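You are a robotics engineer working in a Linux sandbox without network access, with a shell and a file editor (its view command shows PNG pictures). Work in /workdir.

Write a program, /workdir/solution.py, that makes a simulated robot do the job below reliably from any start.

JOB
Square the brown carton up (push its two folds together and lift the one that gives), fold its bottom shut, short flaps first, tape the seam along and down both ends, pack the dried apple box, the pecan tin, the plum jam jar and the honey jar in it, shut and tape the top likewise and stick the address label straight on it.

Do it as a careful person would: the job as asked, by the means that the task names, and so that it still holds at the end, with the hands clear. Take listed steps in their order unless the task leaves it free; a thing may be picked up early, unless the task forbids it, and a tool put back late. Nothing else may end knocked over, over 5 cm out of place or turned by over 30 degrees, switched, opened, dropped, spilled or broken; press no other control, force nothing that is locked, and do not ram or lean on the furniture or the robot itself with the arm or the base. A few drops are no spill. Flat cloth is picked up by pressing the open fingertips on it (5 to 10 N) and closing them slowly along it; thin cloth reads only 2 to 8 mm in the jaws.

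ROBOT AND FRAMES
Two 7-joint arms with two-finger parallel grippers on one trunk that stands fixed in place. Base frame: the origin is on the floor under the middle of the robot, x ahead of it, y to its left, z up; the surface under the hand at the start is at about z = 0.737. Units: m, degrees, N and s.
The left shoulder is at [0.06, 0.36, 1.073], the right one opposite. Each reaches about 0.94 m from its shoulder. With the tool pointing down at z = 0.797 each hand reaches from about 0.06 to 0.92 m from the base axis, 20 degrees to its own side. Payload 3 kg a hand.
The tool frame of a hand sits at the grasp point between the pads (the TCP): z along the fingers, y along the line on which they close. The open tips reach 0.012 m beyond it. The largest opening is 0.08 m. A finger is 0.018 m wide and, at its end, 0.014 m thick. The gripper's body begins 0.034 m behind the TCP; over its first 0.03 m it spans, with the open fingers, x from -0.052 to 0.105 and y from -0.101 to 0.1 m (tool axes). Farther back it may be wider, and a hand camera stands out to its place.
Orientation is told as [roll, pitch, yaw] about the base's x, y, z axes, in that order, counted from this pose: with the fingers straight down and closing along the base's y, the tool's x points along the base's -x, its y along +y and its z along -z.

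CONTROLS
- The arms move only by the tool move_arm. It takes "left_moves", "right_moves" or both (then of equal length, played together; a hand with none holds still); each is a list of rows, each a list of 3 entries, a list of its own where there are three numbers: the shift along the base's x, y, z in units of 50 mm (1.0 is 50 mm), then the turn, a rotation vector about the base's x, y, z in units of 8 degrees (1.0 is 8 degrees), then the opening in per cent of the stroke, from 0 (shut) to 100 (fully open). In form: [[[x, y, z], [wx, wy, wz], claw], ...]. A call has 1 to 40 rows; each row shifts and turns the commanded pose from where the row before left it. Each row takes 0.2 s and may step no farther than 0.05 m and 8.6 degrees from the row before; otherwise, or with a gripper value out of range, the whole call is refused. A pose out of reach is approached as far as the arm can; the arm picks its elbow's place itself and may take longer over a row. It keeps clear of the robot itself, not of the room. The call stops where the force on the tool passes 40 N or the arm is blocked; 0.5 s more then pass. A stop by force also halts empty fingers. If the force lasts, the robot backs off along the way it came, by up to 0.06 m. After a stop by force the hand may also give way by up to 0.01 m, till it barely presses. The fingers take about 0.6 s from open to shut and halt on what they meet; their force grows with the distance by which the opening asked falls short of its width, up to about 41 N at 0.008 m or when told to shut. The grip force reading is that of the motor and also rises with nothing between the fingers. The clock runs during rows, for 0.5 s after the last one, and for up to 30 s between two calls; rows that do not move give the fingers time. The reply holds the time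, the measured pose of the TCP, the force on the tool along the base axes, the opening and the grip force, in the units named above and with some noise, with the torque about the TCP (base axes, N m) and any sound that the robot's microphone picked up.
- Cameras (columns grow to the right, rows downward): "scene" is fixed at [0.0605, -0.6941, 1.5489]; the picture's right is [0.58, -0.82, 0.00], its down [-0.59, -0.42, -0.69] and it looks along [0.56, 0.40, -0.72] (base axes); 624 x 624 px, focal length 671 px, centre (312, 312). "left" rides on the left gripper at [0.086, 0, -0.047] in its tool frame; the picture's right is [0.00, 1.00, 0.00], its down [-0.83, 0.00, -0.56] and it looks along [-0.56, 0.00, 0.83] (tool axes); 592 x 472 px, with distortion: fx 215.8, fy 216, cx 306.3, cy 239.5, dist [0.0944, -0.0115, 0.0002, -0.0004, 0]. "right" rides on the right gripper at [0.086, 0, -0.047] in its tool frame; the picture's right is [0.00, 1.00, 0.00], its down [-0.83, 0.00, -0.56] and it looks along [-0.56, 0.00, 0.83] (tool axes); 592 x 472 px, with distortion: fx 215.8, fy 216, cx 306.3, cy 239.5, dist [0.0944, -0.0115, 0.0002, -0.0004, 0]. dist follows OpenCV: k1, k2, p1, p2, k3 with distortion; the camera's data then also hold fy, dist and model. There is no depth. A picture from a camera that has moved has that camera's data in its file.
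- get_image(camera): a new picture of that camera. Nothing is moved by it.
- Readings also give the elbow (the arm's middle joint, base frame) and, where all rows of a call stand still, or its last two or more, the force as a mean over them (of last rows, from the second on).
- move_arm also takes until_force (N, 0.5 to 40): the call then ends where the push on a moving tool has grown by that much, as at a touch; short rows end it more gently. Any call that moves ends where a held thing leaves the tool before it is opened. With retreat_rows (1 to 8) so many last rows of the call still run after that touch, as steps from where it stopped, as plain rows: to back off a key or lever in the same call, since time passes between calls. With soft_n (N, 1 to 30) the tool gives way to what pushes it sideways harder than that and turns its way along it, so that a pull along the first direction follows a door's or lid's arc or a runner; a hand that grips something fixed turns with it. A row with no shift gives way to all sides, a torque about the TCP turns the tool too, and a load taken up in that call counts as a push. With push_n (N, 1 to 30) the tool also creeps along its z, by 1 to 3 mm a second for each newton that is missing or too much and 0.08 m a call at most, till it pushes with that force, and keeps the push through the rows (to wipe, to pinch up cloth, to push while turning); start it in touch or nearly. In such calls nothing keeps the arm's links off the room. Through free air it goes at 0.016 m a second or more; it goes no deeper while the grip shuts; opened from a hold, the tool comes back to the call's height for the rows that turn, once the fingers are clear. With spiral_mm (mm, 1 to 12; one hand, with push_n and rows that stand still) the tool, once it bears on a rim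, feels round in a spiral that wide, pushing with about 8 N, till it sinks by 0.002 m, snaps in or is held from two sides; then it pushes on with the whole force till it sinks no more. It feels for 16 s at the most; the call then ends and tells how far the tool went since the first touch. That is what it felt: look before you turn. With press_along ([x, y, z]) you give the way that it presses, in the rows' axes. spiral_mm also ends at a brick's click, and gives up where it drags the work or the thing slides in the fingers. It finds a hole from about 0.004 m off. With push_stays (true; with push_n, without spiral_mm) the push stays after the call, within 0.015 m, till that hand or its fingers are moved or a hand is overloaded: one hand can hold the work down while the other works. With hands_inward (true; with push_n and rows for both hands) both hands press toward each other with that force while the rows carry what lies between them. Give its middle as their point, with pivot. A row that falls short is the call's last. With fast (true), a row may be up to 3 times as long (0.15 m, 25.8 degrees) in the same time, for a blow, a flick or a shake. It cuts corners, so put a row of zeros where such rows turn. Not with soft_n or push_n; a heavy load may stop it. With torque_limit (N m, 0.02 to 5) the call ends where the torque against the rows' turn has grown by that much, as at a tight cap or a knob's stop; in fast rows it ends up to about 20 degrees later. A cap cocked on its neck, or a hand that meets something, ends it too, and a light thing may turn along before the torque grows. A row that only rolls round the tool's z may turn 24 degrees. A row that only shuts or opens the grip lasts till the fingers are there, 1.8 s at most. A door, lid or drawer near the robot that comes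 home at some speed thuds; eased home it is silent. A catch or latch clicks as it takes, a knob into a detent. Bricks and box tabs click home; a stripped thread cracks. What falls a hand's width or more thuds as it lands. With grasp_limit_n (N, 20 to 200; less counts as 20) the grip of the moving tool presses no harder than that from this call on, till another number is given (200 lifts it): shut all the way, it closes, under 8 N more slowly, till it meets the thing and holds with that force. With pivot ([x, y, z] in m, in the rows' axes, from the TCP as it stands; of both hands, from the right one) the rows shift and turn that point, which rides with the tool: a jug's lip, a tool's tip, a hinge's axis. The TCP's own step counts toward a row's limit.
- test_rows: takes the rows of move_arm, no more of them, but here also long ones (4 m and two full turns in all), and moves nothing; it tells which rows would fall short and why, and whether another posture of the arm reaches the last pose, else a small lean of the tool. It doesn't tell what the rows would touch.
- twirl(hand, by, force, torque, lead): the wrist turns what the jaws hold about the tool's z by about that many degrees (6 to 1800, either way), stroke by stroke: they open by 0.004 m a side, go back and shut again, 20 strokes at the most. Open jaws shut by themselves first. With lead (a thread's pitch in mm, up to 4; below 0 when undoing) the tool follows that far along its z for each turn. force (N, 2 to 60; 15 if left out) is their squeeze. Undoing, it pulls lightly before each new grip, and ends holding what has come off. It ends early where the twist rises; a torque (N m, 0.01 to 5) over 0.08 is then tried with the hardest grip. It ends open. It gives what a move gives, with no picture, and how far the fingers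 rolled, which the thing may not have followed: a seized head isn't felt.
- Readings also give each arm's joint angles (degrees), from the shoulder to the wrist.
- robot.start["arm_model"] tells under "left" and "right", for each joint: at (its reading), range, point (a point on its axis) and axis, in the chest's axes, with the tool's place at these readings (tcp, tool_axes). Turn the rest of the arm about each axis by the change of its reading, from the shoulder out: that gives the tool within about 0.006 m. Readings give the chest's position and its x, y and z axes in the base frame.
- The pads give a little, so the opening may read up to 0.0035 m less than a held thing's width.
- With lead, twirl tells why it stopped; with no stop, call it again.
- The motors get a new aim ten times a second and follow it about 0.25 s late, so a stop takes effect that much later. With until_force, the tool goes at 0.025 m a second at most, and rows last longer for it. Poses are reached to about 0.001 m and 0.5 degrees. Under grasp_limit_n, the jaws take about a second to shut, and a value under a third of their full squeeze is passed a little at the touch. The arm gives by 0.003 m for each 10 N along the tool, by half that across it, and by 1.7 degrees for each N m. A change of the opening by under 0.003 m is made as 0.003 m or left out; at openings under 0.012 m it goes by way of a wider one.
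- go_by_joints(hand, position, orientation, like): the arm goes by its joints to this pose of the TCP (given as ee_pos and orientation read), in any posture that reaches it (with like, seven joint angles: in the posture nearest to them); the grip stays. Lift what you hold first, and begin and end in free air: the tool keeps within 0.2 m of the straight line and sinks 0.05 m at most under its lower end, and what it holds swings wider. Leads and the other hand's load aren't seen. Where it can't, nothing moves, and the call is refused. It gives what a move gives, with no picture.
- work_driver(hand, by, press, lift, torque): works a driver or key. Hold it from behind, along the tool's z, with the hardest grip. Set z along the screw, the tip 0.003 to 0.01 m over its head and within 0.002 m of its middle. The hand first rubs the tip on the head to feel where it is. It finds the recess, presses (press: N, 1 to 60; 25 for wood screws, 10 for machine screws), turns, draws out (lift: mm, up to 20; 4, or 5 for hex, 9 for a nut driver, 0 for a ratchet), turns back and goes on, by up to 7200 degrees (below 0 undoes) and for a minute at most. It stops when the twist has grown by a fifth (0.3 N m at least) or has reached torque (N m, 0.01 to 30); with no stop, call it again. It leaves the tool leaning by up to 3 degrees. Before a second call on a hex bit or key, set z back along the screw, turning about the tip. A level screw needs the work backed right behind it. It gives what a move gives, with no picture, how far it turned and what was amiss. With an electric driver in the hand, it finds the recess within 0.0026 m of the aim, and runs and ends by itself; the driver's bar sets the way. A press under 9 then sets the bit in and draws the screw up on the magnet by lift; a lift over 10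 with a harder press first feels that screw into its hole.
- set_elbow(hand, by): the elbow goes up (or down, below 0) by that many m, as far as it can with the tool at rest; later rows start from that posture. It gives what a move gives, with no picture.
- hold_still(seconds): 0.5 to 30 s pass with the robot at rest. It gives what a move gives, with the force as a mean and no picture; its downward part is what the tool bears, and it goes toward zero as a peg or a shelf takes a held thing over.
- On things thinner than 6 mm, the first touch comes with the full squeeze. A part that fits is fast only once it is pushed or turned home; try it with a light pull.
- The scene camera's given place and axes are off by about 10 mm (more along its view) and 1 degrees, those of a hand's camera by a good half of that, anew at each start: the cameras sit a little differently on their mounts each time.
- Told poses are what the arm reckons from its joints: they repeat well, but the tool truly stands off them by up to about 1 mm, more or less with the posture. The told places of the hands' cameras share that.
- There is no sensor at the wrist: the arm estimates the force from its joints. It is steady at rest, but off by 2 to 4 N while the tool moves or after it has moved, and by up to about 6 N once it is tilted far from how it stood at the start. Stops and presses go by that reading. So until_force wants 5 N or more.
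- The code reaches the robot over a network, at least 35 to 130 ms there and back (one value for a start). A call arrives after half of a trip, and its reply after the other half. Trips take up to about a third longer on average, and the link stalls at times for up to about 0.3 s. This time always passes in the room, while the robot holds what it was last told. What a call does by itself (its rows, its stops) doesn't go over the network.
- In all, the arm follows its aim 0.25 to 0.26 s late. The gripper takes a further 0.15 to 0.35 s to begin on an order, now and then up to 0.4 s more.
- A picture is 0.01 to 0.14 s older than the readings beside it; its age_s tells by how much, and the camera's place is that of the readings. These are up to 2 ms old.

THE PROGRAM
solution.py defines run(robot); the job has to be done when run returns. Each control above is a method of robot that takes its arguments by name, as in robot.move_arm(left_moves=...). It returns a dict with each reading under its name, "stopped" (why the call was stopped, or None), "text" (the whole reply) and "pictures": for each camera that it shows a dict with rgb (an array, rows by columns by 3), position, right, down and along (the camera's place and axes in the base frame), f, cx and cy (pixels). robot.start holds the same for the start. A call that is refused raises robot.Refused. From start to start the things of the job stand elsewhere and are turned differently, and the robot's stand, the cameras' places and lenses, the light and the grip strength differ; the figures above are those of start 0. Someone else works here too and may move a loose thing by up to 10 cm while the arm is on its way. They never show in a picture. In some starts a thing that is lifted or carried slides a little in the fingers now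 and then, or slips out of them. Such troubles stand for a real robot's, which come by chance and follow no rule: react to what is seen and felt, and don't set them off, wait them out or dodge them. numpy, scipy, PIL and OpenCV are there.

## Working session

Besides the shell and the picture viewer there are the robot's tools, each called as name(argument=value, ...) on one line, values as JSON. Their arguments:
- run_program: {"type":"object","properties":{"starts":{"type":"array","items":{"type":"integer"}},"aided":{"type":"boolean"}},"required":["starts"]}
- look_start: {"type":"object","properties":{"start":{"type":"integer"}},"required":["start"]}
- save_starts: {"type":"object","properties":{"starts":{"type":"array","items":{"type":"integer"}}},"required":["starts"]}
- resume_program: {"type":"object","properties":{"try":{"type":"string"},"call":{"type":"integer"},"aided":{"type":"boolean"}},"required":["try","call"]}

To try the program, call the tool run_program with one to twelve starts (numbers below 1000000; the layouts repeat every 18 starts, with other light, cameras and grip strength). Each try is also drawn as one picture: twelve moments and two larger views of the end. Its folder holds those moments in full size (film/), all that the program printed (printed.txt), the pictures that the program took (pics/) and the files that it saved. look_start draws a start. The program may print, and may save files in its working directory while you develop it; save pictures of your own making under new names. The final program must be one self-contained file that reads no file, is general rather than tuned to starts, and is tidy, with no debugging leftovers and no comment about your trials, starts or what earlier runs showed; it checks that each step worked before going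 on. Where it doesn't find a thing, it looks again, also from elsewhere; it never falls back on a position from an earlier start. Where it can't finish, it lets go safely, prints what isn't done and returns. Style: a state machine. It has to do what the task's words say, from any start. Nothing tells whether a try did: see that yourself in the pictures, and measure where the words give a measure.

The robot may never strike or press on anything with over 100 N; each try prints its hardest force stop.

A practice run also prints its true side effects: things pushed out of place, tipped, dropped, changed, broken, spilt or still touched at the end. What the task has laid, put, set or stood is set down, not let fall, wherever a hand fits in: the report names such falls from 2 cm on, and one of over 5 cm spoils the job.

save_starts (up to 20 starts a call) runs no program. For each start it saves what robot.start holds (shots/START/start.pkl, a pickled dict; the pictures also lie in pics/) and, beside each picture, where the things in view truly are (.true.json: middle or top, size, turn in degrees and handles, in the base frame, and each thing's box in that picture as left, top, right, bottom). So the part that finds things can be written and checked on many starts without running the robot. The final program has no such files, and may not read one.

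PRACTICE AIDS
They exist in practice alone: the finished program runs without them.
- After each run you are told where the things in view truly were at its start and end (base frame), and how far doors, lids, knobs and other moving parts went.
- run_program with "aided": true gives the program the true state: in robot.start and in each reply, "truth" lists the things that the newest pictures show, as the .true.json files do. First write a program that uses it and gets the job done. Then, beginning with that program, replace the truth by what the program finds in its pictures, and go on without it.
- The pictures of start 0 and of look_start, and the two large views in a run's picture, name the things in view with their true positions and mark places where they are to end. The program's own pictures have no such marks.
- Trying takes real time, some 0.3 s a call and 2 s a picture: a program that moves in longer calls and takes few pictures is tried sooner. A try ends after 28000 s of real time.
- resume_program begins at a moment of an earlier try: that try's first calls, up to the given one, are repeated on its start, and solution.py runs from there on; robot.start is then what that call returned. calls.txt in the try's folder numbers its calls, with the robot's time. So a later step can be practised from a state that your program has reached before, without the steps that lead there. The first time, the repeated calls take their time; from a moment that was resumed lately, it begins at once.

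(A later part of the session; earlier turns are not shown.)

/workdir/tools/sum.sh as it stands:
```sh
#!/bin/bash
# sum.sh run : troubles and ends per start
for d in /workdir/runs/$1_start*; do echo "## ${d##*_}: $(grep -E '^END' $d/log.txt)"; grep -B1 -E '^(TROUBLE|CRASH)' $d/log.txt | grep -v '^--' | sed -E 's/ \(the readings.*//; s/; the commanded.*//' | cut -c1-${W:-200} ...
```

```bash
cd /workdir && tools/sum.sh 063
```

```text
## start19: END tape_bottom t498 real571
    joints -10,-25,14,143,14,61,-11
TROUBLE tape_bottom stopped in row 10 (left hand): the force on the tool passed its limit at 51 N
    joints -6,-26,12,145,14,59,-7
TROUBLE tape_bottom stopped in row 10 (right hand): the force on the tool passed its limit at 46 N
    joints -5,-25,9,144,13,60,-9
TROUBLE tape_bottom stopped in row 10 (left hand): the force on the tool passed its limit at 53 N
## start20: END tape_bottom t543 real559
#127 bend_tube R 583,-301,883 F-1,0,2 w40 lw43 c568,-133,746 y-85 t0 
TROUBLE square the right hand found nothing to press on
   see tape gun 0.744,-0.455,0.734 trust 0.65 shape0 err 1,-2 -0.3
TROUBLE tape_bottom the fingers do not get round the tape gun
   see tape gun 0.744,-0.456,0.708 trust 0.67 shape0 err 1,-2 -0.3
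TROUBLE tape_bottom the fingers do not get round the tape gun
## start22: END tape_bottom t533 real604
#56 >put L 580,178,895 F-3,-2,-0 w46 e295 lw2 c693,-65,747 y-73 t0 !! heard: thud stopped in row 6 (left hand): the held thing left the tool
TROUBLE lay_out stopped in row 6 (left hand): the held thing left the tool
    joints 7,-18,8,136,10,59,2
TROUBLE tape_bottom stopped in row 10 (right hand): the force on the tool passed its limit at 54 N
    joints 20,-18,-4,136,6,60,5
TROUBLE tape_bottom stopped in row 10 (right hand): the force on the tool passed its limit at 54 N
## start23: END press_label t1164 real1455
   held gun [-1.7 -5.8 -5. ] 0.57 true [ 0.8 -0.9 -0.9]
TROUBLE tape_bottom the tape gun has slid in the fingers
## start24: END square t278 real285
#100 bend_tube R 511,-407,878 F-2,-2,2 w39 M0.1,-0.4,0.1 lw45 c463,-245,735 y-73 t0 
TROUBLE square the right hand found nothing to press on
    joints 1,51,43,139,-3,-33,-48 22,1,-8,148,-54,45,-48
TROUBLE square the right hand did not get where it was sent
#161 bend_tube R 507,-387,850 F-2,-1,2 w39 lw33 c454,-210,735 y-73 t0 
TROUBLE square the right hand found nothing to press on
## start27: END splay t732 real817
    joints -16,99,70,109,-33,-11,110 8,45,-38,113,72,112,16
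TROUBLE flip the left hand did not get where it was sent
   see pecan tin 0.541,-0.820,22.190 trust 0.82 shape0 err -1,0 0.2
TROUBLE flip there is no room to move the pecan tin
#359 splay L 545,-208,941 F-0,1,5 w32 e26 lw88 c526,-384,875 y4 t90 !! stopped in row 3 (left hand): the force on the tool passed its limit at 45 N
TROUBLE splay stopped in row 3 (left hand): the force on the tool passed its limit at 45 N
## start32: END tape_bottom t566 real647
#119 bend_tube R 496,-533,887 F-0,1,1 w40 lw43 c488,-365,750 y-87 t0 
TROUBLE square the right hand found nothing to press on
    joints 75,55,-20,48,10,65,26
TROUBLE tape_bottom the left hand did not get where it was sent
#285 lift L 482,-310,1020 F-2,-0,-1 w80 e11 lw87 c480,-468,885 y0 t90 
TROUBLE tape_bottom the tape gun has caught on the carton
## start35: END tape_bottom t453 real493
#109 open_tube L 433,-128,764 F-3,2,-0 w40 | R 438,-430,926 F-1,-2,7 w40 e4 lw76 c433,-264,747 y-90 t0 !! stopped in row 3 (right hand): the force on the tool passed its limit at 40 N
TROUBLE square stopped in row 3 (right hand): the force on the tool passed its limit at 40 N
#126 open_tube L 434,-132,763 F-3,4,2 w40 M-0.3,-0.3,0.3 | R 438,-432,927 F0,-4,4 w40 e4 lw76 c433,-267,747 y-89 t0 !! stopped in row 3 (right hand): the force on the tool passed its limit at 43 N
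TROUBLE square stopped in row 3 (right hand): the force on the tool passed its limit at 43 N
    joints 29,33,43,75,-36,70,64
TROUBLE tape_bottom the left hand did not get where it was sent
```

```bash
cd /workdir && wc -l src/*.py && cat src/a_base.py src/b_shapes.py
```

```text
   88 src/a_base.py
   59 src/b_shapes.py
  266 src/c_vision.py
  139 src/d_things.py
  161 src/e_poses.py
  184 src/f_plan.py
  103 src/g_arms.py
  303 src/h_worker.py
  647 src/i_job.py
  108 src/z_dev.py
 2058 total
"""Erect, pack, tape and label a brown carton with two arms.

The job is a state machine (class Job). Things are found with the two hand cameras
by fitting simple solid models to their outlines; the cameras' mounts are first
calibrated on the flat carton. Units: metres, degrees, newtons.
"""
import contextlib
import itertools

import cv2
import numpy as np
from scipy.optimize import least_squares
from scipy.spatial.transform import Rotation

# --------------------------------------------------------------------------- geometry

X, Y, Z = np.eye(3)
DOWN = np.diag([-1.0, 1.0, -1.0])
HANDS = ("left", "right")
SIDE = {"left": 1, "right": -1}


def vec(*values):
    return np.array(values, float)


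def unit(v):
    return np.asarray(v, float) / np.linalg.norm(v)


def norm(v):
    return float(np.linalg.norm(v))


def cos(degrees):
    return np.cos(np.radians(degrees))


def sin(degrees):
    return np.sin(np.radians(degrees))


def heading(yaw):
    return vec(cos(yaw), sin(yaw), 0)


def bearing(v):
    return float(np.degrees(np.arctan2(v[1], v[0])))


def wrap(degrees, period=360):
    return (degrees + period / 2) % period - period / 2


def rot(axis, degrees):
    x, y, z = unit(axis)
    k = np.array([[0, -z, y], [z, 0, -x], [-y, x, 0]])
    return np.eye(3) + sin(degrees) * k + (1 - cos(degrees)) * k @ k


def rotvec(matrix):
    return Rotation.from_matrix(matrix).as_rotvec(degrees=True)


def matrix(rotation_vector):
    return cv2.Rodrigues(np.radians(rotation_vector))[0]


def tool(z, x):
    """Tool axes with the fingers along z and the camera's side as near x as it can be."""
    z = unit(z)
    x = unit(x - z * (z @ x))
    return np.array([x, np.cross(z, x), z]).T


def leaning(toward, degrees):
    """The direction that leans from straight down toward a level direction."""
    return toward * sin(degrees) - Z * cos(degrees)


class Trouble(Exception):
    """A step could not be done."""


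class FellShort(Trouble):
    """A hand did not get where it was sent."""


# --------------------------------------------------------------------------- solid models
# A solid is a list of convex parts, each an array of two rings of corners.

LENGTH, WIDTH, BOARD, FLAP = 0.24, 0.17, 0.004, 0.0865
LONG_WALL, SHORT_WALL = 0.101, 0.093
LONG_SLOT, SHORT_SLOT = 0.001, 0.004


def slab(corner, a, b, c):
    ring = np.array([corner, corner + a, corner + a + b, corner + b])
    return np.array([ring, ring + c])


def block(length, width, height, x=0.0, y=0.0, z=0.0):
    return slab(vec(x - length / 2, y - width / 2, z), X * length, Y * width, Z * height)


def drum(radius, height, x=0.0, y=0.0, z=0.0):
    turn = np.arange(0, 360, 18)
    ring = np.stack([x + radius * cos(turn), y + radius * sin(turn), z + 0 * turn], 1)
    return np.array([ring, ring + Z * height])


def resting(solid, axes=np.eye(3)):
    """The solid turned by axes and shifted so that it rests on z = 0."""
    solid = [part @ axes.T for part in solid]
    lowest = min(part[..., 2].min() for part in solid)
    return [part - Z * lowest for part in solid]


def placed(solid, pose, height):
    """The solid at pose = (x, y, yaw) on a level at that height."""
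    axes = rot(Z, pose[2])
    return [part @ axes.T + vec(pose[0], pose[1], height) for part in solid]


def carton(shear=90, lower=(0, 0, 0, 0), upper=(0, 0, 0, 0)):
    """The carton with its seam along x. Flap angles go right, far, left, near; 90 is shut."""
    long_side, short_side = X * LENGTH, heading(shear) * WIDTH
    corner = -(long_side + short_side) / 2
    solid = []
    for i, side in enumerate((long_side, short_side, -long_side, -short_side)):
        height, slot = (SHORT_WALL, SHORT_SLOT) if i % 2 else (LONG_WALL, LONG_SLOT)
        along = unit(side)
        out = vec(along[1], -along[0], 0)
        solid.append(slab(corner - Z * height / 2, side, Z * height, out * BOARD))
        for end, angle in ((-Z, lower[i]), (Z, upper[i])):
            face = out * cos(angle) + end * sin(angle)
            hinge = corner + along * slot + end * height / 2 + (out - face) * BOARD / 2
            reach = (end * cos(angle) - out * sin(angle)) * FLAP
            solid.append(slab(hinge, side - 2 * slot * along, reach, face * BOARD))
        corner = corner + side
    return solid


def lying_carton(shear):
    return resting(carton(shear), rot(X, 90))
```

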